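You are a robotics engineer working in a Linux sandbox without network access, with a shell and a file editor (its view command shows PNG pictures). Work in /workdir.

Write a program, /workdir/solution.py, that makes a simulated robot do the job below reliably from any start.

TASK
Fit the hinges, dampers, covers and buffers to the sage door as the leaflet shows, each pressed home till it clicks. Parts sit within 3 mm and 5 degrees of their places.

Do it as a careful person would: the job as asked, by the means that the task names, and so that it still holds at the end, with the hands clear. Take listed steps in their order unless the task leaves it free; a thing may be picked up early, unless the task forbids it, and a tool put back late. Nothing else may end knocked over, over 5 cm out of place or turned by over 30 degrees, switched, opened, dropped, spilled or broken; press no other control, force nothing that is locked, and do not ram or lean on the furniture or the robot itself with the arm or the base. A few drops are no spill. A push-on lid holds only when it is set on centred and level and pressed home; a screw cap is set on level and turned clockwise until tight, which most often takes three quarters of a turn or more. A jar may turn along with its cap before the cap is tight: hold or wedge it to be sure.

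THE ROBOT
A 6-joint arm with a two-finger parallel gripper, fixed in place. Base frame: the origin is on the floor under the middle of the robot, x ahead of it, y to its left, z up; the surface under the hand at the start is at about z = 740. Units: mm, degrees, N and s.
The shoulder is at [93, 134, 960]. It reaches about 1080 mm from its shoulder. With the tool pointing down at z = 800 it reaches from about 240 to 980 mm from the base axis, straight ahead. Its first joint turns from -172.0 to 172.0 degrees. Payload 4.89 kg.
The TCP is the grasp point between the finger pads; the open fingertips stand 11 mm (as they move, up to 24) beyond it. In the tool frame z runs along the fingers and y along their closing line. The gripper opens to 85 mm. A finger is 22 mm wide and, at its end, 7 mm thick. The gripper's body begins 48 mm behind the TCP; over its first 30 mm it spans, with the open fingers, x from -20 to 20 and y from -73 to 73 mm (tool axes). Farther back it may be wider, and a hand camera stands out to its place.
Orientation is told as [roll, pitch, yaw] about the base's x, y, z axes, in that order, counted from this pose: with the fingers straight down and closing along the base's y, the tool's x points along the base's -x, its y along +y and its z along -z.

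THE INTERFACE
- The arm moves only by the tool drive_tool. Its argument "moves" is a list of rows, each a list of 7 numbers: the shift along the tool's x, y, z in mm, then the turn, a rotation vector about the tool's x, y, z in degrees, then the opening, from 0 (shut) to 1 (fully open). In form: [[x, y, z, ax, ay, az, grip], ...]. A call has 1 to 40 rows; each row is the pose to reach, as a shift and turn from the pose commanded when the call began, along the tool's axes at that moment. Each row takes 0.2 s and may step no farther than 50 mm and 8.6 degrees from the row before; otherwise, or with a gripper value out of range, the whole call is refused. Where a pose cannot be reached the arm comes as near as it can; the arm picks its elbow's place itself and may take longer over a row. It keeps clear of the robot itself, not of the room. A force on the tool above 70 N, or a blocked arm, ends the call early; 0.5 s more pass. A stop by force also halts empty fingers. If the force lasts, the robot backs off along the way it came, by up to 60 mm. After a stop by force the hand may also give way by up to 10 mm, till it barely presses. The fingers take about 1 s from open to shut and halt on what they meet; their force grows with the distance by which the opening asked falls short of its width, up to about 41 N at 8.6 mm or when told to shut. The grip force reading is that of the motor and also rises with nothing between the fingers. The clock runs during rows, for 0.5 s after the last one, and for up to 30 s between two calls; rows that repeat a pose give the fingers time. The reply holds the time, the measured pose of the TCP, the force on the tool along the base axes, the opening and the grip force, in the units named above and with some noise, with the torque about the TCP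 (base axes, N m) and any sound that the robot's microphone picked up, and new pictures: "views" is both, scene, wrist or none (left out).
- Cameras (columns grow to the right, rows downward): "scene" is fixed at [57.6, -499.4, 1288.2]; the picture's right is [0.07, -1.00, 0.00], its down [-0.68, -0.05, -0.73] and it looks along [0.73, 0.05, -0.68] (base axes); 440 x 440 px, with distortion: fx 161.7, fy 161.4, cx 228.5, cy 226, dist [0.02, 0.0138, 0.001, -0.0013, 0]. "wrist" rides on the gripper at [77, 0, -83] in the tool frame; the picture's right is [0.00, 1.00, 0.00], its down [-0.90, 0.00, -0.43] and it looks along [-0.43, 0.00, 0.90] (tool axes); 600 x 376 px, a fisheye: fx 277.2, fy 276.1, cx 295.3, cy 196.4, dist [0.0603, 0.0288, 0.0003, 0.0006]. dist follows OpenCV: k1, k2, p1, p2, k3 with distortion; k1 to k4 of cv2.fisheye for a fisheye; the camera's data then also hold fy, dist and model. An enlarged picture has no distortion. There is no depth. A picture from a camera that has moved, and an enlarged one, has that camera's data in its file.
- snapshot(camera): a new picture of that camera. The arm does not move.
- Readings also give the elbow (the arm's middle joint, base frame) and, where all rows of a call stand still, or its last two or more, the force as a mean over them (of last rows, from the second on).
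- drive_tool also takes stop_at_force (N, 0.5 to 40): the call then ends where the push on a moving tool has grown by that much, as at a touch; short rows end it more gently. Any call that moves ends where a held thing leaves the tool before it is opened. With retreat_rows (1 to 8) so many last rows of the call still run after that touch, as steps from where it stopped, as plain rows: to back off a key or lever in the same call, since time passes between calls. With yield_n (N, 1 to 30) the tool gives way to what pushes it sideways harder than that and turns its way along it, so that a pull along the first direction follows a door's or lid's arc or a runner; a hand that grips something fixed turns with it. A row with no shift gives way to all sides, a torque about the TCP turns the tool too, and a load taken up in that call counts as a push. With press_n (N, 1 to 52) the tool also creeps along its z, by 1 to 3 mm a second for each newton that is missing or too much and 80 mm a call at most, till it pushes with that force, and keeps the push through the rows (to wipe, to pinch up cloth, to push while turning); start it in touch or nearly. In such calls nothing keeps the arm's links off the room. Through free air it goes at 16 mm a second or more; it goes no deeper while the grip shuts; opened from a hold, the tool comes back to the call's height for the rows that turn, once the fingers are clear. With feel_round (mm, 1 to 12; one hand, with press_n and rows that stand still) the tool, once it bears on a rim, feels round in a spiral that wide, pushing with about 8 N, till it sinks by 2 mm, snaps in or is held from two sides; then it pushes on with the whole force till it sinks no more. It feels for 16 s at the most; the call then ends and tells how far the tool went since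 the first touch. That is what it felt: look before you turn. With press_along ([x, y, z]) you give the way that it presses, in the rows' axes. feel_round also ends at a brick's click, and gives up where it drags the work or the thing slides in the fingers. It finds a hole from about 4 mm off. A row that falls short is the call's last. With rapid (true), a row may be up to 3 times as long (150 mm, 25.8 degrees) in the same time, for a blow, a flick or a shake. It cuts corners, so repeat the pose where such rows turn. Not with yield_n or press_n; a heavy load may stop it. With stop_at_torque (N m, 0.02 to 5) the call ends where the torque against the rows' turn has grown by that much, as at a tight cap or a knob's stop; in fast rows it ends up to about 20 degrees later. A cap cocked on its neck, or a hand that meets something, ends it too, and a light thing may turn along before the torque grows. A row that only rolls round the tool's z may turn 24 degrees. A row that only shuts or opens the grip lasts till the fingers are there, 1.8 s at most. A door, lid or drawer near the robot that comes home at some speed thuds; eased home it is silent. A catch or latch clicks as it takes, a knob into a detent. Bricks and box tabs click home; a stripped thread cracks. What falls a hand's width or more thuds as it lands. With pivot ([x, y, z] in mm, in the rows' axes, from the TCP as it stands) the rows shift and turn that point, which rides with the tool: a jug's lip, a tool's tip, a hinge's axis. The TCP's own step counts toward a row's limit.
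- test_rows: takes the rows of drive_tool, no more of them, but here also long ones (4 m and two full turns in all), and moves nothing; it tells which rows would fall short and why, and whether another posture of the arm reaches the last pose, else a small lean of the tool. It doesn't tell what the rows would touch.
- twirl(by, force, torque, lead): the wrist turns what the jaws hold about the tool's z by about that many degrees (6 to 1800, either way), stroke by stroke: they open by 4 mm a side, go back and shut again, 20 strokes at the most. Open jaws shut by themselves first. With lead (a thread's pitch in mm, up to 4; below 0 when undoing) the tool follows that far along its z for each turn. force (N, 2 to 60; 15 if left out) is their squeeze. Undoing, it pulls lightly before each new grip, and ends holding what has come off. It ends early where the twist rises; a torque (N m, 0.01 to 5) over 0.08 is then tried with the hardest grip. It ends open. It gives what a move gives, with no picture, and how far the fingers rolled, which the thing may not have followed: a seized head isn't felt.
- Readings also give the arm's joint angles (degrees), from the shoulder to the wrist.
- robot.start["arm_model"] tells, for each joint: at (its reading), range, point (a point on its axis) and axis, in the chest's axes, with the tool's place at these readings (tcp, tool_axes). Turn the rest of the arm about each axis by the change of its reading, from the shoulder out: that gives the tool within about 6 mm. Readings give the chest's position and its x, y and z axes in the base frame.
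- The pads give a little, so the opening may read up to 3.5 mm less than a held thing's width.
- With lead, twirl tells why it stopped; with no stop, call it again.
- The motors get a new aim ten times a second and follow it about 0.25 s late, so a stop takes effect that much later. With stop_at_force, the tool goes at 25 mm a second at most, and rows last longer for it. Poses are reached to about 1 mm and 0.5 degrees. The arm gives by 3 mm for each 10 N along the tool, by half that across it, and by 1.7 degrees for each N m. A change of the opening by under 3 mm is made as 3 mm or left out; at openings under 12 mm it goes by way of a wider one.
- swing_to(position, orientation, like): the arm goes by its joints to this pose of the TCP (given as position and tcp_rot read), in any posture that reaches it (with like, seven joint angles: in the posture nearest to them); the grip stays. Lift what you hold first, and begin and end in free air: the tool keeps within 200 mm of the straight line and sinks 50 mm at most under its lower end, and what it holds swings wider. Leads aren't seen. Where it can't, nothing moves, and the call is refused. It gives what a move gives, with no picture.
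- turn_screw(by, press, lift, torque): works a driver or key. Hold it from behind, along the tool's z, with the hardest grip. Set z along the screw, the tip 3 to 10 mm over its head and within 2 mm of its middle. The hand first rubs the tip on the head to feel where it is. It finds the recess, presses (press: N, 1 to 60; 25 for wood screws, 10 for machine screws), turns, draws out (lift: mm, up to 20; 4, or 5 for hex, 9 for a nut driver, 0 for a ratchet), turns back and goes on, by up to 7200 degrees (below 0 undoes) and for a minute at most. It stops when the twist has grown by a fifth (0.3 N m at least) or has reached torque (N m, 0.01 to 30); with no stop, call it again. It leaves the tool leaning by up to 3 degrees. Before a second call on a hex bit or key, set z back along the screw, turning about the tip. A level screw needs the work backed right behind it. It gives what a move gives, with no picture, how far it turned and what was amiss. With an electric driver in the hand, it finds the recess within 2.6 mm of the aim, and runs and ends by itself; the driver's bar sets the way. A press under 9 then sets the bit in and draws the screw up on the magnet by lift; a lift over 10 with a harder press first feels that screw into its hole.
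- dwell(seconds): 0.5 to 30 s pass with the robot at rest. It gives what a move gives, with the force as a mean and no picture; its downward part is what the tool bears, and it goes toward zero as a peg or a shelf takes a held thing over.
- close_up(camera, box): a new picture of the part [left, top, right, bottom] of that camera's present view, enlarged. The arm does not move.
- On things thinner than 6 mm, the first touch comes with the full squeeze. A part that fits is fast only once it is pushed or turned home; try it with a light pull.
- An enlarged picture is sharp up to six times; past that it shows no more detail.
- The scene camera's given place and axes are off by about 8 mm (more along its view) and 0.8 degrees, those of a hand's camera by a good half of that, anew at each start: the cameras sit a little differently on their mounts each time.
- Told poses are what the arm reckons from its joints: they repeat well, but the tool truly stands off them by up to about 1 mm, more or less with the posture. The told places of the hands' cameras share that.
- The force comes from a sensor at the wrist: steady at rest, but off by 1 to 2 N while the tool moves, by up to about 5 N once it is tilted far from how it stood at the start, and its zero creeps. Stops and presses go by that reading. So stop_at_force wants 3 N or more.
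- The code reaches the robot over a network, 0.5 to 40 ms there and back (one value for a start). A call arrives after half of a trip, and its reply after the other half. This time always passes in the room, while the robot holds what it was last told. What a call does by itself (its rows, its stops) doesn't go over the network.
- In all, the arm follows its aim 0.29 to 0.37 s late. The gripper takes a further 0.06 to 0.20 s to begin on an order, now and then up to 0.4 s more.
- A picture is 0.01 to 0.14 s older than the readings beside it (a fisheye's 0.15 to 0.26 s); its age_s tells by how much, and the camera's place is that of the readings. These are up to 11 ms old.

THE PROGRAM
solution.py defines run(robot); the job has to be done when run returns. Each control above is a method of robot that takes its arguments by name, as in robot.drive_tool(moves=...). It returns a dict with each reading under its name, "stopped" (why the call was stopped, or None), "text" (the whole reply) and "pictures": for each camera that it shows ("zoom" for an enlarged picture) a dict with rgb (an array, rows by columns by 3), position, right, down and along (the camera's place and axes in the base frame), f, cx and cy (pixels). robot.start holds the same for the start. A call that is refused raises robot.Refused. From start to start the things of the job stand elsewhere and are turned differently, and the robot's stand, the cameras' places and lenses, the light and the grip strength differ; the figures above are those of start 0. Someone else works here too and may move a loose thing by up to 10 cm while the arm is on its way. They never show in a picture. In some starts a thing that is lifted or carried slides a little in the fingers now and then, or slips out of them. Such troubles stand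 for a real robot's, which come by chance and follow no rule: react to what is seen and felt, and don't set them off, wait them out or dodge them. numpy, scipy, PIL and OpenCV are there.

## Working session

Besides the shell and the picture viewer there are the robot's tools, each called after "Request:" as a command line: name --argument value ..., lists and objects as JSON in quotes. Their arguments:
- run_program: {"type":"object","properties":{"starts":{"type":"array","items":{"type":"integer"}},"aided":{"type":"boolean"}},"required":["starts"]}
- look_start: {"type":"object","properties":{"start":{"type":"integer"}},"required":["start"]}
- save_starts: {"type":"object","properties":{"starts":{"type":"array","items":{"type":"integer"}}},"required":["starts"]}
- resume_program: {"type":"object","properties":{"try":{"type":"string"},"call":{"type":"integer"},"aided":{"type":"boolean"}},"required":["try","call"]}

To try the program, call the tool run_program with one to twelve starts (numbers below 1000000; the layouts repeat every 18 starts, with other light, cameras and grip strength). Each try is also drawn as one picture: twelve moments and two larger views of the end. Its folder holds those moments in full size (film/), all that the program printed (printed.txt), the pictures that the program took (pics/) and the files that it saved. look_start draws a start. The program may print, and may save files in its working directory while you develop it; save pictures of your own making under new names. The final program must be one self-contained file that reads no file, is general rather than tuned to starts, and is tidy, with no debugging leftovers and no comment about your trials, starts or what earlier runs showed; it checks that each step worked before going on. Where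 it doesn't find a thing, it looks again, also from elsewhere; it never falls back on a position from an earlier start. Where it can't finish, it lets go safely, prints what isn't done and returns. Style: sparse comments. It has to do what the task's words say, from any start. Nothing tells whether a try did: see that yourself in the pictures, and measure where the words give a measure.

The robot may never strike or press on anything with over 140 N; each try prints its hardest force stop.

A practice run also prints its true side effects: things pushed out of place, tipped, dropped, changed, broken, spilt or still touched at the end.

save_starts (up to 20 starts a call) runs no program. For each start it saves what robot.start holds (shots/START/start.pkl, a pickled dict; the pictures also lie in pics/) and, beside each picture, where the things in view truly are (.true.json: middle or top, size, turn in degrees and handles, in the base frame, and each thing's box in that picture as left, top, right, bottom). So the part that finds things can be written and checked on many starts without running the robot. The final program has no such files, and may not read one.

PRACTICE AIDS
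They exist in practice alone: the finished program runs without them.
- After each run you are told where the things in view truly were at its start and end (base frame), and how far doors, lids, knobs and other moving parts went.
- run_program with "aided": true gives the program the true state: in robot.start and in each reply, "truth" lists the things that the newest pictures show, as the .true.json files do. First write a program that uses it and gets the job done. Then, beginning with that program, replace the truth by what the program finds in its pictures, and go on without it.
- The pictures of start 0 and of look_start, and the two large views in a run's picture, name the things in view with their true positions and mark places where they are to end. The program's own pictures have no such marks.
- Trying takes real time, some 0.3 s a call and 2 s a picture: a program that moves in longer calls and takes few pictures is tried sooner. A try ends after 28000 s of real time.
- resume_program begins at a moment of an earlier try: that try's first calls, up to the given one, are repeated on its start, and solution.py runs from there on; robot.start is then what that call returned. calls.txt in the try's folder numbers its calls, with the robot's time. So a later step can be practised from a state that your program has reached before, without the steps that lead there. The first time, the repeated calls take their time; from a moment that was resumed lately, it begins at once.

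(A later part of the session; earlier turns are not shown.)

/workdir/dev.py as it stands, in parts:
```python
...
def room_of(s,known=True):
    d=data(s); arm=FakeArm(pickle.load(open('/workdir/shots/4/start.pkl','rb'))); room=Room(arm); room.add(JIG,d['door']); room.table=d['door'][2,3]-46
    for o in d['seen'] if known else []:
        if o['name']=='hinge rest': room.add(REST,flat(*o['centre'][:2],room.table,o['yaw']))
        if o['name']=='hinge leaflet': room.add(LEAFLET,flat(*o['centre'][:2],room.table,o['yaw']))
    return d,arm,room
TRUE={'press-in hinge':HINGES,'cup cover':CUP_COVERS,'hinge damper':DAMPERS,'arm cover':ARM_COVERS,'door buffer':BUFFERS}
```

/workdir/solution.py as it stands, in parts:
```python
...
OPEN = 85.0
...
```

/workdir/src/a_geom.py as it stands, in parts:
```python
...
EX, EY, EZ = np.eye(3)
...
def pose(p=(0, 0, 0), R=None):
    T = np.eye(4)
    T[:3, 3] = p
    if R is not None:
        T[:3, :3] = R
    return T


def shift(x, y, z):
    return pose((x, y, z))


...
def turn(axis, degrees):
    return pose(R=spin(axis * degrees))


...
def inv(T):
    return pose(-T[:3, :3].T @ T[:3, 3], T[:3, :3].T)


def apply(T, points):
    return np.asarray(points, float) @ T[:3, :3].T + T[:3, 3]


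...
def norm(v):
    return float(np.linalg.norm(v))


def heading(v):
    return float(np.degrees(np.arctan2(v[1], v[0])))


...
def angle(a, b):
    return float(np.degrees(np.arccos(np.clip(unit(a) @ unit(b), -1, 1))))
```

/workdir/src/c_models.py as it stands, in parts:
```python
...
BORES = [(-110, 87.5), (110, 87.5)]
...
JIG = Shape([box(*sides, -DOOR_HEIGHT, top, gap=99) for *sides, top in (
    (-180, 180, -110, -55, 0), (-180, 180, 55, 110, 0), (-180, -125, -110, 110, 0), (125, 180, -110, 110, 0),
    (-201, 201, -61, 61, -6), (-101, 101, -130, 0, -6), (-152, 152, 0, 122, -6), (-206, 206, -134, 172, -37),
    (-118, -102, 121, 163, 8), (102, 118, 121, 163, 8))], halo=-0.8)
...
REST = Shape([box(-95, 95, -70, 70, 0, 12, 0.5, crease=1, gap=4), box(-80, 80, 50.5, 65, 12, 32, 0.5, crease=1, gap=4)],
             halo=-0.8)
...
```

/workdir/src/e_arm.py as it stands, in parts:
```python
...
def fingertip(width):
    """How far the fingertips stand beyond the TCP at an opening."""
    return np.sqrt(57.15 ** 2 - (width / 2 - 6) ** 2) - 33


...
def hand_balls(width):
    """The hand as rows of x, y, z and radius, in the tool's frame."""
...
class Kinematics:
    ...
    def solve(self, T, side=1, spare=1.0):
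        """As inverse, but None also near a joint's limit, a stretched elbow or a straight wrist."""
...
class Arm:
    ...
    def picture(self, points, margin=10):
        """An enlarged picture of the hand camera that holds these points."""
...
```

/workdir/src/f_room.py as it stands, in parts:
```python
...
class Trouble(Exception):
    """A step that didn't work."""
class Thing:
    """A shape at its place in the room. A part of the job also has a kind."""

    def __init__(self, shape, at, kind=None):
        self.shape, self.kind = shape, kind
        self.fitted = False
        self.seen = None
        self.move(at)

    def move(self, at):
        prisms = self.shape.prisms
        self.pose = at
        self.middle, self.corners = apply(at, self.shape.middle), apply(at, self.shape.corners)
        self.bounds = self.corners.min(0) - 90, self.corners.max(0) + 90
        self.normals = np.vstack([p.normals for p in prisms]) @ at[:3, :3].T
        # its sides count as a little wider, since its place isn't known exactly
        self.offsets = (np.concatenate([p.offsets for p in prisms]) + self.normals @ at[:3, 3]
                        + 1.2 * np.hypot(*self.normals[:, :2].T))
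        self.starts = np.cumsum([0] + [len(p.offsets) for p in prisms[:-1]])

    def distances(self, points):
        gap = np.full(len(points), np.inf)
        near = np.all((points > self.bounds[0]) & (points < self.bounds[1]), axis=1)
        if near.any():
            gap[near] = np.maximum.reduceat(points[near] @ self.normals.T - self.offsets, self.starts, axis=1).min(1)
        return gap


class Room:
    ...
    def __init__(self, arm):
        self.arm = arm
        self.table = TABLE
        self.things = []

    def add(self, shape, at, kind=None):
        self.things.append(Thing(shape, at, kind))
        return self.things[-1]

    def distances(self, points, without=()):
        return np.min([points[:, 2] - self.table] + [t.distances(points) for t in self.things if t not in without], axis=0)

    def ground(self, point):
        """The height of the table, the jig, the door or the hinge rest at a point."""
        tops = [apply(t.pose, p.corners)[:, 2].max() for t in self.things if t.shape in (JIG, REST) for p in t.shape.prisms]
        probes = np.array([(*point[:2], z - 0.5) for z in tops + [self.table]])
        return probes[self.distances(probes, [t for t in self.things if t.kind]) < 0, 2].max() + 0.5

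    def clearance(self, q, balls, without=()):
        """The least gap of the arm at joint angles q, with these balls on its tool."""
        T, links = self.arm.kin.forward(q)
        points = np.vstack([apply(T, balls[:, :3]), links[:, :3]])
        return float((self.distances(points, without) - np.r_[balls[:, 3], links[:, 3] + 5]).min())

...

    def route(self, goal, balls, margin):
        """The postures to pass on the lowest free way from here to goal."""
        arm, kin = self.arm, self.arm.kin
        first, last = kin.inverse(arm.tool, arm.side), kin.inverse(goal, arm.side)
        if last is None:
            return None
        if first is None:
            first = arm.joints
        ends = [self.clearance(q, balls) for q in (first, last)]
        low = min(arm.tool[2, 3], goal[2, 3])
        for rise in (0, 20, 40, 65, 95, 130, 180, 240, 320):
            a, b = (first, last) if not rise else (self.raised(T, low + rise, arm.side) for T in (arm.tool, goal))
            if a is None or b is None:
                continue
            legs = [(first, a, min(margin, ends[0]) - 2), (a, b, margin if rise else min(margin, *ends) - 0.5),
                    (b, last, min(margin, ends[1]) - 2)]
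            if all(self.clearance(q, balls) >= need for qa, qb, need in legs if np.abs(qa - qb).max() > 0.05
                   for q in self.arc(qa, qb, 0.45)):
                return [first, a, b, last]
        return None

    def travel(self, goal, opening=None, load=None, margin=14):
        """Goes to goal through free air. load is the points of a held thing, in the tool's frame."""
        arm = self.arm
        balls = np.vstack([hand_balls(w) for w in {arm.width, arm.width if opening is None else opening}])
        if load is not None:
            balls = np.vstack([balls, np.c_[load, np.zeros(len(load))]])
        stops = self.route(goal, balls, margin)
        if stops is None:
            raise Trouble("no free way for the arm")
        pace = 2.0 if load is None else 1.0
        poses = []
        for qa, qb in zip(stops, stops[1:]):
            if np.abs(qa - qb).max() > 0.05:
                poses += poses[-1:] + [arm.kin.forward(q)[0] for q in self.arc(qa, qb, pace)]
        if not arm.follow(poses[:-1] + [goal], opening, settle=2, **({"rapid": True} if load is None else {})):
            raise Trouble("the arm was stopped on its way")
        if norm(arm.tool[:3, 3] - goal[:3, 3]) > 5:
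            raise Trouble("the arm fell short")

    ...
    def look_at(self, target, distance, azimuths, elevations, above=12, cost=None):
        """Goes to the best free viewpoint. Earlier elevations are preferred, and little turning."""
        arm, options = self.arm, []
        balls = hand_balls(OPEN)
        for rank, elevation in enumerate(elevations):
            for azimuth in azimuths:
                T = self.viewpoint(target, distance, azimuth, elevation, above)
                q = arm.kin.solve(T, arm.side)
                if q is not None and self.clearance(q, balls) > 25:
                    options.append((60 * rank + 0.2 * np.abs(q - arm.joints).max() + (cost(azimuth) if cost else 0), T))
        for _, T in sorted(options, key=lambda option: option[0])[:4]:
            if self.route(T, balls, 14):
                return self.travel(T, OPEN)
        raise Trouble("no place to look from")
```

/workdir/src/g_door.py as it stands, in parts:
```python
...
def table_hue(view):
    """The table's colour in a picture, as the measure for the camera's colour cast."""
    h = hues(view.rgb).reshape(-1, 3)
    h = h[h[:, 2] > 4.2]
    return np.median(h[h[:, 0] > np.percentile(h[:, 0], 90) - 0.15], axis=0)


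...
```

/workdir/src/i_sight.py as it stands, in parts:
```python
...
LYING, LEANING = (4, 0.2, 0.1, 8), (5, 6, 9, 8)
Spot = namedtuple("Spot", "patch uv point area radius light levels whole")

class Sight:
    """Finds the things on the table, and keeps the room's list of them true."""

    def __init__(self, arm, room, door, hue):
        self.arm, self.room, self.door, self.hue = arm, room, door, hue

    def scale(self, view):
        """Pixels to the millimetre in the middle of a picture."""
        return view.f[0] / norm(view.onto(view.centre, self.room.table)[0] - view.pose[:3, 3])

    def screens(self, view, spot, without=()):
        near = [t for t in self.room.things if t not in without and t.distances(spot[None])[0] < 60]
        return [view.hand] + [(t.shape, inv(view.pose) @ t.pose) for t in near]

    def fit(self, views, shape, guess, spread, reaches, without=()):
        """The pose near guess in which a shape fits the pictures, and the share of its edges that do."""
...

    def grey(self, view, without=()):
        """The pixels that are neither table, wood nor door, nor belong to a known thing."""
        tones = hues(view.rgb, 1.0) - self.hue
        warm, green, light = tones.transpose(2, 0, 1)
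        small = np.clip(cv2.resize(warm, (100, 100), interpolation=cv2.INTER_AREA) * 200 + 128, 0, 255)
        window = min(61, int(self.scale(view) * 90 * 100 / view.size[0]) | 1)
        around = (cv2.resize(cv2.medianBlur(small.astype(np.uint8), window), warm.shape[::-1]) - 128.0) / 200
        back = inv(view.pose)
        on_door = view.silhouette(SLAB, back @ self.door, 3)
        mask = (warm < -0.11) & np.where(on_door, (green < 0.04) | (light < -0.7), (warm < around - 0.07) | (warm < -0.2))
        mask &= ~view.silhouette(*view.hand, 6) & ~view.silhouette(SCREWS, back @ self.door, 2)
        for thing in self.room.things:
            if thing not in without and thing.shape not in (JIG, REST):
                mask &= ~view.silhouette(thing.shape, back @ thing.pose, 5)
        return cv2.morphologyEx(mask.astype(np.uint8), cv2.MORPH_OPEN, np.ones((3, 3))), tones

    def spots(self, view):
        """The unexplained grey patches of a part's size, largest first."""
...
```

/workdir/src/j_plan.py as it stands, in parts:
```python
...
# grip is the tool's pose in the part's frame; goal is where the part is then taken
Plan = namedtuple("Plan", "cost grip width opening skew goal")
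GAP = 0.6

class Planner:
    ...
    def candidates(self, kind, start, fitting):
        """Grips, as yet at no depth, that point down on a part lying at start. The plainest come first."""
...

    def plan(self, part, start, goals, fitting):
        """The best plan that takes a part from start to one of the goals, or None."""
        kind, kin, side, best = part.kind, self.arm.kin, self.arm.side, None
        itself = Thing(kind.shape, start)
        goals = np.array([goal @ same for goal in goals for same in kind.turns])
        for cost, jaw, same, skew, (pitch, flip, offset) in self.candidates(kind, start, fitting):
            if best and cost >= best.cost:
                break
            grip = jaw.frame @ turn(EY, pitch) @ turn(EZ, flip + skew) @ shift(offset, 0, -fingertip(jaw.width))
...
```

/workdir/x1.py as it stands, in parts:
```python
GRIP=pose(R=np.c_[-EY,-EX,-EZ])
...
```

```bash
cd /workdir && for f in x1.py x2.py x3.py x5.py x6.py x_survey.py; do echo "=== $f"; cat $f; done; cat /tmp/p.py; cat /tmp/c.py
```

```text
=== x1.py
GRIP=pose(R=np.c_[-EY,-EX,-EZ])
def run(robot):
    arm=Arm(robot); room=Room(arm); wrap(arm)
    print(os.path.exists('/workdir/NOTES.md'),os.getcwd())
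    room.table=TABLE+200
    door,first=find_door(arm,room)
    room.table=TABLE
    room.add('jig',JIG,door); room.add('leaflet',[box(-400,400,190,600,-46,230,gap=999)],door)
    door,share=calibrate(arm,room,door,first)
    print(twist(door),twist(arm.fix),share)
    H=lying(HINGE,turn(EX,-17.4),516,499,54,TABLE)
    c=apply(H,HINGE.middle)
    room.look_at(c,200,[heading(c)+d for d in (0,40,-40)],[60])
    v1=arm.picture(ring(c,65))
    H,share=fitw([v1],HINGE,H,[5,5,3,4,4,5],[6,4,2.5,1.5,1]); print(twist(H),share)
    grip=shift(0,28,9+fingertip(17.8))@GRIP
    room.travel(H@grip@shift(0,0,-45),45)
    v2=arm.picture(ring(c,60))
    H,share=fitw([v1,v2],HINGE,H,[5,5,3,4,4,5],[3,2,1.5,1,0.7]); print(twist(H),share)
    save_overlay('o1',v1,[(HINGE,inv(v1.pose)@H,[v1.hand])]); save_overlay('o2',v2,[(HINGE,inv(v2.pose)@H,[v2.hand])])
    arm.follow(arm.line(H@grip),stop_at_force=8); show(arm,'down',H)
    arm.follow([H@grip],0); show(arm,'shut',H)
    G=inv(arm.tool)@H
    arm.follow(arm.line(shift(0,0,50)@arm.tool)); show(arm,'up')
    v=arm.picture(apply(arm.tool@G,HINGE.corners))
    H2,share=fitw([v],HINGE,v.tool@G,[2,2,2,4,4,4],[3,2,1.5,1,.7]); print('in hand',twist(inv(v.tool@G)@H2),share); G=inv(v.tool)@H2
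    save_overlay('o3',v,[(HINGE,inv(v.pose)@H2,[v.hand])])
    seat=door@shift(*BORES[0],0)
    room.travel(seat@shift(0,30,35)@inv(G),load=apply(G,HINGE.corners))
    v=arm.picture(np.vstack([apply(arm.tool@G,HINGE.corners),ring(seat[:3,3],32)]))
    H2,share=fitw([v],HINGE,v.tool@G,[2,2,2,4,4,4],[3,2,1.5,1,.7]); print('in hand',twist(inv(v.tool@G)@H2),share); G=inv(v.tool)@H2
    scr=[v.hand,(HINGE,inv(v.pose)@H2)]
    x,share=align([(v,BORE,scr)],lambda x:[inv(v.pose)@seat@flat(*x)],[2,2,1,1],[3,2,1,.7]); print('bore',x,share); seat=seat@flat(*x)
    save_overlay('o4',v,[(HINGE,inv(v.pose)@H2,[v.hand]),(BORE,inv(v.pose)@seat,scr)])
    arm.follow(arm.line(seat@shift(0,0,16)@inv(G))); show(arm,'over',seat@inv(G))
    save_state('s1',arm,room,door=door,seat=seat,G=G)
    arm.follow(arm.line(seat@shift(0,0,-2)@inv(G),3),stop_at_force=8); show(arm,'touch',seat@inv(G))
    v=arm.picture(apply(arm.tool@G,HINGE.corners))
    for n in (15,25,35):
        arm.drive([arm.tool]*6,press_n=n); show(arm,f'press {n}',seat@inv(G))
        v=arm.picture(apply(arm.tool@G,HINGE.corners))
    arm.follow([arm.tool],40); show(arm,'open',seat@inv(G))
    arm.follow(arm.line(shift(0,0,50)@arm.tool)); show(arm,'up')
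    v=arm.picture(apply(seat,HINGE.corners))
    H2,share=fitw([v],HINGE,seat,[2,2,4,4,4,4],[3,2,1.5,1,.7]); print('seated',twist(inv(seat)@H2),share)
    save_overlay('o5',v,[(HINGE,inv(v.pose)@H2,[v.hand])])
=== x2.py
KIND=dict(hinge=(HINGE,17.8,45,28,9,(0,0,0)),cup=(CUP_COVER,67.6,82,0,-2.3,(0,-12.4,3.5)),damper=(DAMPER,23.4,45,0,-4,(0,28.8,22)),armc=(ARM_COVER,23.4,45,0,-6,(0,60.9,22)))
def setup(robot):
    arm=Arm(robot); room=Room(arm); wrap(arm)
    room.table=TABLE+200
    door,first=find_door(arm,room)
    room.table=TABLE
    room.add('jig',JIG,door); room.add('leaflet',[box(-400,400,190,600,-46,230,gap=999)],door)
    door=feel_door(arm,room,shift(0,0,786-door[2,3])@door); print('felt',door[2,3])
    door,share=calibrate(arm,room,door,first)
    print(twist(door),twist(arm.fix),share)
    return arm,room,door
def pick(arm,room,name,H):
    shape,w,op,gy,tz,off=KIND[name]
    c=apply(H,shape.middle)
    room.look_at(c,200,[heading(c)+d for d in (0,40,-40)],[60])
    v1=arm.picture(ring(c,65))
    sp=[5,5,3,4,4,5] if name=='hinge' else [5,5,.05,.05,.05,5]
    H,share=fitw([v1],shape,H,sp,[6,4,2.5,1.5,1]); print(name,twist(H),share)
    grip=shift(0,gy,tz+fingertip(w))@GRIP
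    room.travel(H@grip@shift(0,0,-40),op)
    v2=arm.picture(apply(H,shape.corners),20)
    H,share=fitw([v2],shape,H,np.array(sp)*[1,1,.2,.2,.2,1],[3,2,1.5,1,0.7]); print(twist(H),share)
    if share<.4:
        arm.robot.snapshot(camera='scene'); arm.last=arm.robot.snapshot(camera='wrist'); t=truth(arm,name,c); print('moved',t)
        return pick(arm,room,name,lying(shape,turn(EX,-17.4 if name=='hinge' else 0),*t['centre'][:2],t['yaw'],739.5))
    save_overlay(name+'1',v2,[(shape,inv(v2.pose)@H,[v2.hand])])
    arm.follow(arm.line(H@grip),stop_at_force=8); show(arm,'down',H@grip)
    arm.follow([H@grip],0); show(arm,'shut',H@grip)
    G=inv(arm.tool)@H
    arm.follow(arm.line(shift(0,0,50)@arm.tool))
    return G
def inhand(arm,name,G,v):
    shape=KIND[name][0]
    x,share=align([(v,shape,[v.hand])],lambda x:[inv(arm.eye)@G@nudge(x)],[2,2,.1,.5,1,3],[3,2,1.5,1,.7]); print('in hand',x,share)
    return G@nudge(x)
def hover(arm,room,name,G,seat):
    shape,w,op,gy,tz,off=KIND[name]
    room.travel(seat@shift(0,30,35)@inv(G),load=apply(G,shape.corners))
    v=arm.picture(apply(arm.tool@G,shape.corners),20)
    G=inhand(arm,name,G,v)
    save_overlay(name+'2',v,[(shape,inv(arm.eye)@G,[v.hand])])
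    return G
def run(robot):
    arm,room,door=setup(robot)
    G=pick(arm,room,'hinge',lying(HINGE,turn(EX,-17.4),516,499,54,TABLE))
    seat=door@shift(*BORES[0],0)
    G=hover(arm,room,'hinge',G,seat)
    v=arm.picture(ring(seat[:3,3],36))
    scr=[v.hand,(HINGE,inv(arm.eye)@G)]
    x,share=align([(v,BORE,scr)],lambda x:[inv(v.pose)@seat@flat(*x)],[2,2,.1,1],[3,2,1,.7]); print('bore',x,share); seat=seat@flat(*x)
    goal=seat@inv(G)
    arm.follow(arm.line(goal@shift(0,0,-16)))
    arm.follow(arm.line(goal@shift(0,0,2),3),stop_at_force=8); show(arm,'touch',goal)
    arm.follow([arm.aim],30); arm.follow(arm.line(arm.aim@shift(0,0,-25)))
    v=arm.picture(apply(seat,HINGE.corners))
    H2,share=fitw([v],HINGE,seat,[2,2,4,4,4,4],[3,2,1.5,1,.7]); print('loose',twist(inv(seat)@H2),share)
    goal=seat@shift(0,-12,2+fingertip(0))@GRIP
    arm.follow(arm.line(goal@shift(0,0,-30)),0)
    arm.follow(arm.line(goal@shift(0,0,2),3),stop_at_force=5); show(arm,'touch',goal)
    for n in (15,20,24,28,32,40):
        arm.drive([arm.aim]*6,press_n=n); show(arm,f'press {n}',goal)
    arm.follow(arm.line(arm.aim@shift(0,0,-40)))
    arm.follow(arm.line(seat@shift(0,40,70)@GRIP),OPEN)
    v=arm.picture(apply(seat,HINGE.corners))
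    H2,share=fitw([v],HINGE,seat,[2,2,4,4,4,4],[3,2,1.5,1,.7]); print('seated',twist(inv(seat)@H2),share)
    H2,share=fitw([v],HINGE,seat,[2,2,.05,.05,.05,4],[3,2,1.5,1,.7]); print('seated',twist(inv(seat)@H2),share)
    hinge=H2
    for name,(x,y,yaw) in (('cup',(681,-190,-73)),('damper',(427,4,111-0)),('armc',(506,76,3-180))):
        shape,w,op,gy,tz,off=KIND[name]
        G=pick(arm,room,name,lying(shape,np.eye(4),x,y,yaw,door[2,3]-46))
        seat=hinge@shift(*off)
        G=hover(arm,room,name,G,seat); goal=seat@inv(G)
        arm.follow(arm.line(goal@shift(0,0,-14))); show(arm,'over',goal)
        save_state(name,arm,room,door=door,hinge=hinge,G=G,goal=goal)
        arm.follow(arm.line(goal@shift(0,0,2),2),stop_at_force=4); show(arm,'touch',goal)
        for n in (7,10,14,18,22):
            c=arm.clicks
            arm.drive([arm.aim]*6,press_n=n); show(arm,f'press {n}',goal)
            if arm.clicks>c: break
        arm.follow([arm.aim],op); arm.follow(arm.line(arm.aim@shift(0,0,-40)))
        v=arm.picture(apply(seat,shape.corners),20)
        H2,share=fitw([v],shape,seat,[2,2,.05,.05,.05,4],[3,2,1.5,1,.7]); print('seated',twist(inv(seat)@H2),share)
        save_overlay(name+'3',v,[(shape,inv(v.pose)@H2,[v.hand])])
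    save_state('end',arm,room,door=door,hinge=hinge)
=== x3.py
def run(robot):
    arm,room,door=setup(robot)
    for w in (0,12,18,24,45,58,68,76,85):
        spot=door@shift(0,80,fingertip(w))@GRIP
        room.travel(spot@shift(0,0,-12),w)
        arm.follow(arm.line(spot@shift(0,0,8),2),stop_at_force=4); z=arm.tool[2,3]
        arm.drive([arm.aim]*4,press_n=8)
        print(w,arm.width,round(z-door[2,3],2),round(arm.tool[2,3]-door[2,3],2),round(fingertip(arm.width),2))
        arm.follow(arm.line(arm.aim@shift(0,0,-20)))
    for name,yaw,w,away in (('outer',90,24,45),('side',0,24,30)):
      for depth in (3,8,13,18,24,32):
        T=door@shift(150,-110-away,fingertip(w)-depth)@turn(EZ,yaw)@GRIP
        room.travel(T,w,margin=3)
        arm.follow(arm.line(door@shift(0,away,0)@inv(door)@T,2),stop_at_force=3)
        print(name,depth,round(-110-apply(inv(door),arm.tool[:3,3])[1],1),arm.width,arm.force)
        arm.follow(arm.line(T))
    cam=View(robot.start['pictures']['scene']); c=cam.pose[:3,3]
    p=c+np.array([330,130,-170])
    az=heading(p-c); print(c,p)
    for yaw,ws in ((0,(12,45,85)),(90,(12,)),(-90,(85,))):
        for w in ws:
            try: room.travel(pose(p,spin(EZ*(az+yaw))@DOWN),w)
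            except Trouble as e: print(yaw,e); continue
            u,v=cam.project(apply(arm.tool,[0,0,-55]))[0]
            o=robot.close_up(camera='scene',box=[int(max(0,u-50)),int(max(0,v-50)),int(max(0,u-50))+100,int(max(0,v-50))+100]); o['tool']=arm.tool; o['w']=arm.width
            pickle.dump(o,open(f'hand{yaw}_{w}.pkl','wb'))
=== x5.py
def bgrip(az,phi,u,d):
    return turn(EZ,az)@pose(R=np.c_[EZ,-EY,EX])@turn(EY,-phi)@shift(u,0,d-fingertip(12.4))
LIE=turn(EY,90)
def run(robot):
    arm,room,door=setup(robot)
    room.add('leaflet',LEAFLET.prisms,flat(985,248,740,-91)); room.add('rest',REST.prisms,flat(706,540,740,-109))
    room.add('h',HINGE.prisms,lying(HINGE,turn(EX,-17.4),516,499,54,TABLE))
    save_state('door',arm,room,door=door)
    B=lying(BUFFER,LIE,493,356,-169,door[2,3]-46)
    c=apply(B,BUFFER.middle)
    room.look_at(c,180,[heading(c)+d for d in (0,40,-40)],[60])
    v1=arm.picture(ring(c,45))
    def fit(v,B,s,reaches):
        x,share=align([(v,BUFFER,[v.hand])],lambda x:[inv(v.pose)@shift(x[0],x[1],0)@B@turn(EX,x[2])],s,reaches)
        return shift(x[0],x[1],0)@B@turn(EX,x[2]),share
    B,share=fit(v1,B,[4,4,8],[4,2.5,1.5,1]); print(twist(B),share); save_overlay('b0',v1,[(BUFFER,inv(v1.pose)@B,[v1.hand])])
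    grip=bgrip(0,8,10,2.9)
    print('q',arm.kin.inverse(B@grip), 'low',apply(B@grip,hand_balls(12.4)[:,:3])[:,2].min())
    room.travel(shift(0,0,35)@B@grip,30)
    v2=arm.picture(apply(B,BUFFER.corners),20)
    B,share=fit(v2,B,[2,2,5],[2.5,1.5,1,.7]); print(twist(B),share); save_overlay('b1',v2,[(BUFFER,inv(v2.pose)@B,[v2.hand])])
    arm.follow(arm.line(shift(0,0,8)@B@grip),18)
    arm.follow(arm.line(shift(0,0,-4)@B@grip,2),stop_at_force=3); show(arm,'touch',B@grip)
    print('touch dz',arm.tool[2,3]-(B@grip)[2,3],arm.width, 'low',apply(arm.tool,hand_balls(arm.width)[:,:3])[:,2].min())
    arm.follow([shift(0,0,1.0)@arm.tool]); show(arm,'up',B@grip)
    arm.follow([arm.aim],0); show(arm,'shut',B@grip)
    G=inv(arm.tool)@B
    v=arm.picture(apply(arm.tool@G,BUFFER.corners),20)
    arm.follow(arm.line(shift(0,0,50)@arm.tool)); show(arm,'lifted')
    v=arm.picture(apply(arm.tool@G,BUFFER.corners),20)
    x,share=align([(v,BUFFER,[v.hand])],lambda x:[inv(arm.eye)@G@nudge(x)],[1,1,1,3,3,.1],[2,1.5,1,.7]); print('in hand',x,share)
    save_overlay('b2',v,[(BUFFER,inv(arm.eye)@G@nudge(x),[v.hand])])
    hole=door@shift(*BUFFER_HOLES[1],0)
    goal=hole@turn(EZ,170)@inv(G)
    print('q',arm.kin.inverse(goal),room.clearance(arm.kin.inverse(goal),hand_balls(12.4)))
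    room.travel(shift(0,0,22)@goal,load=apply(G,BUFFER.corners)); show(arm,'hover',goal)
    v=arm.picture(np.vstack([apply(arm.tool@G,BUFFER.corners),ring(hole[:3,3],8)]),20)
    x,share=align([(v,BUFFER,[v.hand])],lambda x:[inv(arm.eye)@G@nudge(x)],[1,1,1,3,3,.1],[2,1.5,1,.7]); print('in hand',x,share)
    y,share=align([(v,BUFFER_HOLE,[v.hand,(BUFFER,inv(arm.eye)@G)])],lambda x:[inv(v.pose)@hole@flat(*x,0,0)],[2,2],[2,1.5,1,.7]); print('hole',y,share)
    save_overlay('b3',v,[(BUFFER,inv(arm.eye)@G@nudge(x),[v.hand]),(BUFFER_HOLE,inv(v.pose)@hole@flat(*y,0,0),[v.hand])])
    save_state('hover',arm,room,door=door,G=G,hole=hole,goal=goal)
    robot.snapshot(camera='wrist'); robot.snapshot(camera='scene')
=== x6.py
def run(robot):
    arm,room,kw=load_state(robot,'/workdir/runs/019_start4/hover.state')
    G,hole,door=kw['G'],kw['hole'],kw['door']
    H=Shape([cylinder(0,0,2.5,-.71,-.7,sides=24,tone=-1)])
    v=arm.picture(np.vstack([apply(arm.tool@G,BUFFER.corners),ring(hole[:3,3],8)]),20)
    x,share=align([(v,BUFFER,[v.hand])],lambda x:[inv(arm.eye)@G@nudge(x)],[1,1,1,3,3,.1],[2,1.5,1,.7]); print('in hand',x,share)
    G=G@nudge(x)
    y,share=align([(v,H,[v.hand,(BUFFER,inv(arm.eye)@G)])],lambda x:[inv(v.pose)@hole@flat(*x,0,0)],[2,2],[2,1.5,1,.7]); print('hole',y,share)
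    save_overlay('b3',v,[(BUFFER,inv(arm.eye)@G,[v.hand]),(H,inv(v.pose)@hole@flat(*y,0,0),[v.hand])])
    seat=hole@flat(*y,0,0)@turn(EZ,170)
    def at(tag): print(tag,arm.reply['t'],twist(inv(seat)@arm.tool@G),arm.force,arm.width,arm.stopped and arm.stopped[:200],arm.clicks)
    for dx,dy in ((0,0),(0,1.3),(-2,-2),(2,0),(0,-3)):
        arm.follow(arm.line(seat@shift(dx,dy,10)@inv(G)),settle=2); at(f'over {dx} {dy}')
        v=arm.picture(np.vstack([apply(arm.tool@G,BUFFER.corners),ring(hole[:3,3],8)]),20)
        x,share=align([(v,BUFFER,[v.hand])],lambda x:[inv(arm.eye)@G@nudge(x)],[1,1,1,3,3,.1],[2,1.5,1,.7]); print('in hand',x,share)
        arm.follow(arm.line(seat@shift(dx,dy,2.5)@inv(G),1),stop_at_force=3); at('  touch')
        down=(inv(arm.aim)[:3,:3]@-EZ).tolist()
        arm.drive([arm.aim]*3,press_n=8,press_along=down,feel_round=3); at('  feel'); show(arm,'')
        arm.follow(arm.line(shift(0,0,10)@arm.tool,4))
    v=arm.picture(np.vstack([apply(arm.tool@G,BUFFER.corners),ring(hole[:3,3],8)]),20)
    x,share=align([(v,BUFFER,[v.hand])],lambda x:[inv(arm.eye)@G@nudge(x)],[1,1,1,3,3,.1],[2,1.5,1,.7]); print('in hand',x,share)
=== x_survey.py
import pickle
def run(robot):
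    arm=Arm(robot); room=Room(arm); T={}
    pic=arm.picture; n=[0]
    def picture(*a,**k):
        v=pic(*a,**k); pickle.dump(dict(told=v.told,rgb=v.rgb,f=v.f,centre=v.centre,tool=v.tool,width=arm.width,mount=arm.mount,fix=arm.fix),open(f'v{n[0]:03d}.pkl','wb')); n[0]+=1
        return v
    arm.picture=picture
    room.table=TABLE+200
    door,first=find_door(arm,room)
    room.table=TABLE
    room.add('jig',JIG,door); room.add('leaflet',[box(-400,400,190,600,-46,230,gap=999)],door)
    door,share=calibrate(arm,room,door,first)
    truth={}
    for X,Y in ((-430,130),(-430,-120),(0,-200),(380,-120),(380,130)):
        c=apply(door,[X,Y,-46])
        room.look_at(c,420,[heading(c)+d for d in (0,-25,25)],[75,65,55,45],8,cost=lambda a:abs(a-heading(c)))
        arm.picture(ring(c,260))
    room.look_at(apply(door,[0,200,0]),450,[heading(door[:3,1])],[55,45],8)
    o=robot.snapshot(camera='wrist')
    pickle.dump(dict(door=door,fix=arm.fix,truth=o.get('truth')),open('door.pkl','wb'))
    np.set_printoptions(precision=2,suppress=True)
    print(twist(door),twist(arm.fix),share)
exec(open('/workdir/dev.py').read())
found={**pickle.load(open('/tmp/found0.pkl','rb')),**pickle.load(open('/tmp/found1.pkl','rb'))}
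K={k.name:k for k in KINDS}
OFF={'cup cover':(0,-12.4,3.5),'hinge damper':0,'damper':(0,28.8,22),'arm cover':(0,60.9,22)}
def desc(P,part,start):
    T=start@P.grip; E=P.goal@P.grip
    return f'cost {P.cost:.0f} w {P.width} open {P.opening:.0f} skew {P.skew} lean {angle(T[:3,2],-EZ):.0f}/{angle(E[:3,2],-EZ):.0f} grip {P.grip[:3,3].round(1)}'
for s in map(int,sys.argv[1:]):
    d,arm,room=room_of(s); door=d['door']; PL=Planner(arm,room)
    parts=[]
    for n,T in found[s]:
        if all(norm(p.middle-apply(T,K[n].shape.middle))>8 for p in parts): parts.append(room.add(K[n].shape,T,K[n]))
    if len(parts)!=10: print(s,'parts',len(parts))
    for kind in KINDS:
        for i,part in enumerate([p for p in parts if p.kind is kind][:2]):
            seat=door@shift(*BUFFER_HOLES[i],0) if kind is BUFFERS else door@shift(*BORES[i],0)@shift(*OFF.get(kind.name,(0,0,0)))
            t0=time.time(); P=PL.plan(part,part.pose,[seat],True); how='direct'
            if not P:
                how='stage'; stages=[door@flat(0,0,-6,a)@kind.rests[0] for a in range(0,360,30)]
                if kind is BUFFERS:
                    stages+=[door@flat(x,y,0,a)@kind.rests[0] for x,y in ((152,-30),(-152,-30)) for a in range(0,360,30)]
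                    P=PL.plan(part,part.pose,[door@shift(*BUFFER_HOLES[1],0)],True); how='hole'
                if not P: P=PL.plan(part,part.pose,stages,False); how='stage'
            if not P or how!='direct' or P.cost>(165 if kind is BUFFERS else 60) or time.time()-t0>4:
                print(s,kind.name,i,apply(inv(door),part.middle)[:2].round(),f'r {norm(part.middle[:2]-[60,0]):.0f}',how,desc(P,part,part.pose) if P else 'NONE',round(time.time()-t0,1))
            part.move(seat)
exec(open('/workdir/dev.py').read())
ims=[];lab=[]; out={}
for s in map(int,sys.argv[2:]):
    d,arm,room=room_of(s); S=Sight(arm,room,d['door'],table_hue(d['first'])); door=d['door']; base=list(room.things); res=[]
    for tag,v,tr in d['views'][6:]:
        if not tag.startswith('close'): continue
        room.things=list(base); t0=time.time()
        c=v.onto([300,370],room.table+8)[0]; tr=[o for o in tr if o['name'] in TRUE]
        o=min([o for o in tr if o['name']==tag[6:]],key=lambda o:norm(o['centre']-c))
        sp=S.spots(v); sp=min(sp,key=lambda p:norm(p.point-o['centre'])-p.radius/2) if sp else None
        r=sp and S.identify(v,sp,KINDS)
        if not r: print(s,tag,'NONE',sp and sp[3:],S.score); ims.append(v.rgb[...,::-1]); lab.append(f'{s} none'); continue
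        kind,T=r; m=apply(T,kind.shape.middle); down=-T[2,:3]
        yaw=heading(T[:3,2] if kind is BUFFERS else T[:3,0]); dy=(yaw-o['yaw']+180)%360-180
        if kind in (ARM_COVERS,CUP_COVERS): dy=(dy+90)%180-90
        bad=kind is not TRUE[o['name']] or norm(m-o['centre'])>(4 if kind is HINGES else 2.5) or abs(dy)>5
        res.append((kind.name,T))
        if bad or S.score<.7:
            print(s,tag,'->',kind.name,m-o['centre'],round(dy,1),down,round(S.score,2),round(time.time()-t0,1),'BAD'*int(bad))
            ims.append(overlay(v,[(kind.shape,inv(v.pose)@T,[v.hand])],2,True)); lab.append(f'{s} {kind.name}')
    out[s]=res
pickle.dump(out,open(f'/tmp/found{sys.argv[1]}.pkl','wb'))
if ims: grid(ims,6,f'view/c{sys.argv[1]}.png',size=300,labels=lab)
```

View /workdir/start0/pics/000_wrist.png

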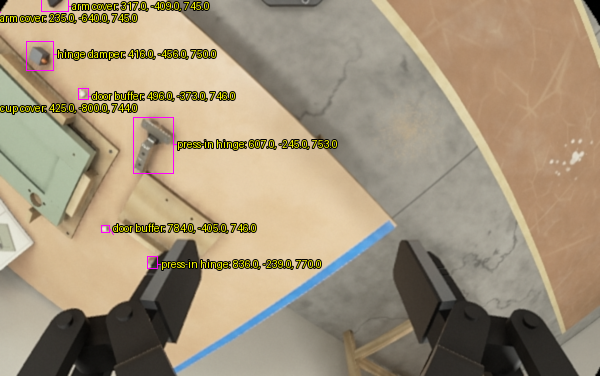

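View /workdir/start0/pics/000_scene.png

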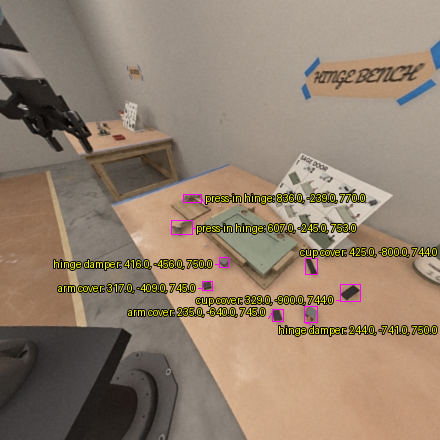

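```bash
cd /workdir && export OMP_NUM_THREADS=1 && cat > /tmp/f.py <<'E'
exec(open('/workdir/dev.py').read())
allp=[]
for s in range(18):
    d,arm,room=room_of(s); door=d['door']; S=Sight(arm,room,door,table_hue(d['first']))
    tr=[o for o in d['seen'] if o['name'] in TRUE]
    if s==0: print({o['name'] for o in d['seen']}, [t for t,_,_ in d['views']])
    P=np.array([o['centre'] for o in tr]); allp+=list(apply(inv(door),P))
    out=[]
    for v in [d['first']]+[v for _,v,_ in d['views'][:6]]:
        for sp in S.spots(v):
            if np.linalg.norm(P-sp.point,axis=1).min()>25+sp.radius*.5: out.append((apply(inv(door),sp.point)[:2].round().tolist(),int(sp.area),int(sp.radius),bool(sp.whole)))
    ok=[]
    for i in (0,1):
        for off in ((0,-12,2),(0,61,25)):
            T=door@shift(*BORES[i],0)@shift(*off)@shift(0,0,fingertip(0)+25)@GRIP
            ok.append(int(arm.kin.solve(T) is not None))
    print(s,door[:3,3].round(),round(heading(door[:3,1])),ok,out)
allp=np.array(allp); print(allp.min(0),allp.max(0), np.linalg.norm(allp[:,:2],axis=1).max())
E
python3 /tmp/f.py
```

```text
{'hinge rest', 'hinge leaflet', 'quart of sage undercoat', 'press-in hinge', 'bored sage door', 'cup cover', 'arm cover', 'hinge damper', 'door buffer'} ['survey', 'survey', 'survey', 'survey', 'survey', 'leaflet', 'close press-in hinge', 'close press-in hinge', 'close door buffer', 'close door buffer', 'close hinge damper', 'close arm cover', 'close cup cover', 'side', 'close arm cover', 'close cup cover', 'side', 'close hinge damper']
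0 [ 556. -556.  785.] -45 [1, 1, 1, 1] [([-121.0, -144.0], 85, 7, True), ([184.0, 11.0], 54, 20, False), ([-464.0, -394.0], 6130, 78, False)]
1 [484. 485. 785.] 45 [1, 1, 1, 1] [([-411.0, 91.0], 224, 12, False), ([553.0, 358.0], 1161, 39, False), ([442.0, 135.0], 43, 4, False), ([-436.0, 86.0], 127, 8, False), ([-562.0, 363.0], 78, 7, True), ([-292.0, -46.0], 53, 7, True), ([-200.0, 144.0], 44, 3, True)]
2 [735. 100. 785.] 0 [1, 1, 1, 1] [([133.0, -135.0], 121, 10, True), ([487.0, -393.0], 3829, 61, False), ([545.0, 355.0], 902, 38, False), ([-435.0, 9.0], 46, 4, False)]
3 [685. 200. 785.] 0 [1, 1, 1, 1] [([499.0, -393.0], 3898, 65, False), ([545.0, 347.0], 247, 24, False), ([371.0, 122.0], 96, 7, False), ([933.0, -35.0], 75, 6, False), ([-415.0, 120.0], 386, 15, False), ([-490.0, 199.0], 150, 13, False)]
4 [685. 150. 785.] 0 [1, 1, 1, 1] [([134.0, -134.0], 63, 7, True), ([185.0, 35.0], 63, 21, True), ([185.0, -6.0], 43, 13, False), ([486.0, -395.0], 4114, 64, False), ([-388.0, 149.0], 70, 7, False), ([-185.0, 47.0], 86, 19, False)]
5 [785. 101. 785.] 0 [1, 1, 1, 1] [([108.0, -253.0], 45, 5, False), ([488.0, -393.0], 4407, 67, False), ([-184.0, 40.0], 91, 27, False)]
6 [685. 101. 785.] 0 [1, 1, 1, 1] [([360.0, -67.0], 101, 7, True), ([472.0, -392.0], 4848, 69, False), ([536.0, 347.0], 99, 13, False), ([-347.0, 174.0], 120, 9, False), ([-186.0, 47.0], 46, 17, False)]
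7 [685. 101. 785.] 0 [1, 1, 1, 1] [([361.0, -66.0], 101, 9, True), ([476.0, -393.0], 4357, 65, False), ([-186.0, 55.0], 120, 21, False), ([120.0, -41.0], 105, 16, True), ([121.0, 26.0], 46, 8, True)]
8 [520. 590. 785.] 45 [1, 0, 1, 1] [([-184.0, 23.0], 114, 28, False)]
9 [735. 100. 784.] 0 [1, 1, 1, 1] [([130.0, -134.0], 40, 6, True), ([483.0, -393.0], 4273, 65, False), ([541.0, 349.0], 337, 27, False), ([-186.0, 36.0], 54, 15, False)]
10 [ 685. -101.  785.] 0 [1, 1, 1, 1] [([-122.0, -142.0], 99, 8, True), ([202.0, -23.0], 174, 9, False), ([-472.0, -393.0], 4535, 68, False), ([-186.0, 31.0], 122, 37, False), ([-251.0, -28.0], 92, 13, False), ([-406.0, -104.0], 69, 7, False), ([-565.0, 363.0], 46, 4, True), ([276.0, -105.0], 40, 4, False)]
11 [485. 555. 785.] 45 [1, 1, 1, 1] [([121.0, 49.0], 42, 4, True), ([469.0, -392.0], 6424, 79, False), ([545.0, 356.0], 1032, 41, False), ([-287.0, 217.0], 124, 11, False), ([-457.0, -393.0], 5725, 77, False), ([-185.0, 36.0], 127, 33, False), ([-292.0, -48.0], 437, 15, False), ([121.0, -49.0], 57, 7, True)]
12 [785.  51. 785.] 0 [1, 1, 1, 1] [([480.0, -394.0], 4214, 64, False), ([-346.0, -132.0], 267, 17, False), ([-457.0, -391.0], 6177, 79, False)]
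13 [685. 150. 786.] 0 [1, 1, 1, 1] [([362.0, -66.0], 181, 12, True), ([490.0, -392.0], 3777, 61, False)]
14 [735. 101. 785.] 0 [1, 1, 1, 1] [([187.0, 25.0], 170, 39, False), ([361.0, -66.0], 148, 11, True), ([478.0, -392.0], 4923, 70, False), ([540.0, 348.0], 56, 8, False), ([-274.0, 146.0], 359, 17, True), ([-467.0, 18.0], 251, 11, False), ([-316.0, 174.0], 164, 9, False), ([122.0, -95.0], 47, 10, True), ([-278.0, 151.0], 1229, 29, True)]
15 [735.   1. 786.] 0 [1, 1, 1, 1] [([-119.0, -143.0], 120, 10, True), ([462.0, -392.0], 5864, 76, False), ([-458.0, -393.0], 5642, 75, False)]
16 [735. 150. 785.] 0 [1, 1, 1, 1] [([138.0, -136.0], 176, 14, True), ([488.0, -393.0], 4811, 71, False), ([934.0, -32.0], 785, 26, False)]
17 [685.  -1. 786.] 0 [1, 1, 1, 1] [([-120.0, -142.0], 106, 9, True), ([184.0, 37.0], 43, 17, False), ([456.0, -392.0], 6335, 80, False), ([-454.0, -393.0], 6119, 79, False), ([-439.0, 121.0], 350, 16, False), ([-185.0, 42.0], 73, 23, False), ([-564.0, 362.0], 56, 5, True), ([-287.0, -40.0], 52, 6, False), ([-417.0, 132.0], 402, 19, True)]
[-513.02 -312.57  -41.96] [508.41 253.06 -14.46] 517.3059633778619
```

```bash
cd /workdir && python3 - <<'E'
import re
def sub(f,a,b,n=1):
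    s=open(f).read(); assert a in s,(f,a); open(f,'w').write(s.replace(a,b,n))
# room
f='src/f_room.py'
sub(f,'''    """A shape at its place in the room. A part of the job also has a kind."""

    def __init__(self, shape, at, kind=None):
        self.shape, self.kind = shape, kind
        self.fitted = False
        self.seen = None
''','''    """A shape at its place in the room, with its sides counted wider by doubt. A part of the job has a kind."""

    def __init__(self, shape, at, kind=None, doubt=1.2):
        self.shape, self.kind, self.doubt = shape, kind, doubt
        self.fitted = False
''')
sub(f,'''        # its sides count as a little wider, since its place isn't known exactly
''','')
sub(f,'+ 1.2 * np.hypot','+ self.doubt * np.hypot')
sub(f,'''        self.things = []

    def add(self, shape, at, kind=None):
        self.things.append(Thing(shape, at, kind))
        return self.things[-1]
''','''        self.things = []
        self.held, self.hold = None, None  # the part in the fingers, and its pose in the tool's frame

    def add(self, *args, **kw):
        self.things.append(Thing(*args, **kw))
        return self.things[-1]

    def parts(self, kind):
        return [t for t in self.things if t.kind is kind]

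    def balls(self, *widths):
        """The hand at some openings, with what it holds."""
        balls = [hand_balls(w) for w in set(widths)]
        if self.held:
            balls.append(np.c_[apply(self.hold, self.held.shape.corners), np.zeros(len(self.held.corners))])
        return np.vstack(balls)
''')
sub(f,'''    def clearance(self, q, balls''','''    def lies_flat(self, part):
        bottom = part.corners[:, 2].min()
        return (part.kind is not HINGES and abs(bottom - self.ground(part.middle)) < 1.5
                and any(angle(part.pose[2, :3], (rest @ same)[2, :3]) < 6 for rest in part.kind.rests for same in part.kind.turns))

    def clearance(self, q, balls''')
sub(f,'''    def travel(self, goal, opening=None, load=None, margin=14):
        """Goes to goal through free air. load is the points of a held thing, in the tool's frame."""
        arm = self.arm
        balls = np.vstack([hand_balls(w) for w in {arm.width, arm.width if opening is None else opening}])
        if load is not None:
            balls = np.vstack([balls, np.c_[load, np.zeros(len(load))]])
        stops = self.route(goal, balls, margin)
        if stops is None:
            raise Trouble("no free way for the arm")
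        pace = 2.0 if load is None else 1.0
''','''    def travel(self, goal, opening=None):
        """Goes to goal through free air."""
        arm = self.arm
        stops = self.route(goal, self.balls(arm.width, arm.width if opening is None else opening))
        if stops is None:
            raise Trouble("no free way for the arm")
        pace = 1.0 if self.held else 2.0
''')
sub(f,'''**({"rapid": True} if load is None else {})''','''rapid=not self.held''')
sub(f,'def route(self, goal, balls, margin):','def route(self, goal, balls, margin=14):')
sub(f,'if self.route(T, balls, 14):','if self.route(T, balls):')
# sight
f='src/i_sight.py'
sub(f,'''        return [view.hand] + [(t.shape, inv(view.pose) @ t.pose) for t in near]
''','''        held = [(self.room.held.shape, inv(self.arm.eye) @ self.room.hold)] if self.room.held else []
        return [view.hand] + held + [(t.shape, inv(view.pose) @ t.pose) for t in near]
''')
sub(f,'''    def grey(self, view, without=()):''','''    def refit(self, view, part):
        """Corrects the pose of a loose part from a new picture. False if it isn't there."""
        spread = LYING if self.room.lies_flat(part) else LEANING
        guesses = [part.pose] + [part.pose @ twin for twin in part.kind.twins if abs(part.pose[2, 2]) > 0.9]
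        fits = [self.fit([view], part.shape, guess, spread, CLOSING, [part]) for guess in guesses]
        T, share = max(fits, key=lambda f: f[1] + 0.04 * (f is fits[0]))
        if share > 0.5:
            part.move(T)
        return share > 0.5

    def grey(self, view):''')
sub(f,"if thing not in without and thing.shape not in (JIG, REST):","if thing.shape not in (JIG, REST):")
sub(f,'''Spot = namedtuple''','''CLOSING = (3, 2, 1.5, 1, 0.7)
Spot = namedtuple''')
sub(f,'''"""Finds the things on the table, and keeps the room's list of them true."""''','''"""Finds the things on the table in pictures."""''')
# planner
f='src/j_plan.py'
s=open(f).read()
i=s.index('    def plan(self')
s=s[:i]+'''    def landing(self, part, goals, jaw, grip, covered, depth):
        """The best of the goals for a grip, with its cost and the depth that it allows, or None."""
        widths, options, best = (jaw.width, jaw.width + RELEASE), [], None
        for goal in goals:
            end = goal @ grip
            q = self.arm.kin.solve(end, self.arm.side)
            if q is not None:
                options.append((0.3 * angle(end[:3, 2], -EZ) + 20 * abs(np.cos(np.radians(q[4]))), goal, end))
        for cost, goal, end in sorted(options, key=lambda option: option[0]):
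            if best and cost + 60 * np.mean(covered > depth) > best[0] - 3:
                break
            both = self.depth(end, widths, depth, part)
            if np.mean(covered <= both) > part.kind.hold:
                spare = self.leeway(end @ shift(0, 0, both), widths, part)
                cost += 60 * np.mean(covered > both) + 2 * max(0, 8 - spare)
                if spare >= 0 and (not best or cost < best[0]):
                    best = cost, both, goal
        return best

    def plan(self, part, goals, fitting):
        """The best plan that takes a part to one of the goals, or None."""
        kind, best, landings = part.kind, None, {}
        goals = np.array([goal @ same for goal in goals for same in kind.turns])
        for cost, jaw, same, skew, (pitch, flip, offset) in self.candidates(kind, part.pose, fitting):
            if best and cost + min(l[0] for l in landings.values() if l) >= best.cost + 10:
                break
            grip = jaw.frame @ turn(EY, pitch) @ turn(EZ, flip + skew) @ shift(offset, 0, -fingertip(jaw.width))
            T = part.pose @ same @ grip
            ends = goals @ grip
            usable = (ends[:, 2, 2] < -0.1) & (np.abs(ends[:, 2, 1]) < 0.05 + 0.3 * bool(skew))
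            if skew:
                usable &= np.abs(ends[:, 2, 2] - T[2, 2]) < 0.03
            # the depth from which each point of the face lies under the pads
            face = apply(inv(grip), jaw.face)
            covered = np.where(np.abs(face[:, 0]) < 11, face[:, 2] - fingertip(jaw.width) + 1, np.inf)
            if np.mean(covered <= jaw.depth) <= kind.hold or not usable.any() or self.arm.kin.solve(T, self.arm.side) is None:
                continue
            for slack in (20, 9):
                widths = (jaw.width, min(jaw.width + slack / 2, OPEN - 1), min(jaw.width + slack, OPEN - 1))
                depth = self.depth(T, widths, jaw.depth, part)
                way = (jaw, skew, pitch, flip, offset, depth)
                if np.mean(covered <= depth) <= kind.hold or not landings.get(way, True):
                    continue
                balls = hand_balls(widths[2] if skew else jaw.width + 3.8)
                if (part.distances(apply(T @ shift(0, 0, depth), balls[:, :3])) < balls[:, 3] - 3.5 * (balls[:, 3] > 0)).any():
                    continue
                leeway = self.leeway(T @ shift(0, 0, depth), widths, part)
                if leeway < 0:
                    continue
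                if way not in landings:
                    landings[way] = self.landing(part, goals[usable], jaw, grip, covered, depth)
                if landings[way]:
                    more, both, goal = landings[way]
                    cost += more + 10 * (slack < 20) + 2 * max(0, 6 - leeway)
                    if not best or cost < best.cost - 1:
                        best = Plan(cost, same @ grip @ shift(0, 0, both), jaw.width, widths[2], goal @ inv(same))
                break
        return best


'''
s=s.replace('"cost grip width opening skew goal")\nGAP = 0.6','"cost grip width opening goal")\nGAP = 0.6\nRELEASE = 9')
open(f,'w').write(s)
E
sed -i 's/PL.plan(part,part.pose,/PL.plan(part,/g; s/ skew {P.skew}//' /tmp/p.py
export OMP_NUM_THREADS=1; (python3 /tmp/p.py 0 1 2 3 4 5 6 7 > /tmp/p0.out 2>&1 & python3 /tmp/p.py 8 9 10 11 12 13 14 15 16 17 > /tmp/p1.out 2>&1; wait); cat /tmp/p0.out /tmp/p1.out
```

```text
0 cup cover 1 [405.  84.] r 940 stage cost 65 w 22.6 open 43 lean 10/10 grip [ 3.9 -0.  22.8] 0.3
1 hinge 1 [-428.  119.] r 895 stage cost 47 w 17.8 open 38 lean 4/13 grip [ 0.  37.  30.7] 0.4
1 cup cover 0 [249.  70.] r 743 stage cost 49 w 22.6 open 43 lean 0/0 grip [ 0.   0.  21.6] 1.7
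1 buffer 0 [-217.   95.] r 781 stage cost 121 w 12.3 open 32 lean 0/0 grip [-20.1  -5.8  10. ] 31.0
1 buffer 1 [-110. -145.] r 521 stage cost 80 w 4.7 open 25 lean 30/60 grip [ -6.4  17.6 -18.2] 74.4
2 hinge 0 [-454.   57.] r 918 stage cost 53 w 17.8 open 27 lean 26/23 grip [ 0.  16.4 28.8] 0.9
3 hinge 0 [-442.  146.] r 1004 stage cost 58 w 17.8 open 38 lean 30/13 grip [ 0.  15.5 36.7] 0.1
4 hinge 1 [-429.  139.] r 957 stage cost 63 w 17.8 open 38 lean 60/57 grip [ 0.  39.6 28.8] 0.1
4 buffer 1 [-251.   77.] r 808 stage cost 5 w 12.3 open 32 lean 0/0 grip [-20.1   0.   -1.4] 3.1
5 arm cover 0 [233. -65.] r 673 stage cost 50 w 27.8 open 48 lean 0/0 grip [ 0.   0.  17.6] 2.3
6 hinge 0 [-500.  100.] r 941 stage cost 25 w 17.8 open 38 lean 13/13 grip [ 0.  19.  30.7] 0.1
7 arm cover 0 [235.  46.] r 684 direct cost 61 w 23.4 open 32 lean 0/0 grip [ 0.   0.  19.4] 0.8
8 parts 9
8 hinge 0 [-482.   25.] r 959 stage cost 34 w 17.8 open 38 lean 13/13 grip [ 0.  15.1 28.4] 0.2
8 buffer 1 [-103. -145.] r 629 stage cost 82 w 4.7 open 25 lean 30/60 grip [-12.   14.3 -18.2] 74.2
9 parts 9
9 arm cover 0 [235. -74.] r 616 direct cost 67 w 23.4 open 32 lean 0/0 grip [-0.  -4.5 18.9] 0.4
9 buffer 1 [-253.   22.] r 781 stage cost 0 w 12.3 open 32 lean 0/0 grip [-20.1   0.    3.1] 2.4
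10 buffer 0 [-298.  100.] r 751 direct cost 173 w 12.3 open 21 lean 10/80 grip [-20.3   0.   15.8] 0.9
11 hinge 1 [-277.  171.] r 940 stage cost 25 w 17.8 open 38 lean 13/13 grip [ 0.  19.  30.7] 0.1
12 parts 9
12 cup cover 0 [246. -98.] r 658 stage cost 49 w 22.6 open 43 lean 0/0 grip [ 0.   0.  21.6] 0.9
14 parts 9
15 parts 9
15 buffer 0 [  68. -194.] r 485 stage cost 0 w 12.3 open 32 lean 0/0 grip [-20.1   0.    3.1] 0.9
16 parts 9
16 hinge 1 [-343.  131.] r 945 direct cost 71 w 17.8 open 38 lean 37/20 grip [ 0.  35.3 35. ] 0.1
17 parts 8
17 buffer 0 [-447.  -49.] r 729 stage cost 46 w 4.7 open 25 lean 0/0 grip [-21.    0.  -12.8] 2.3
```

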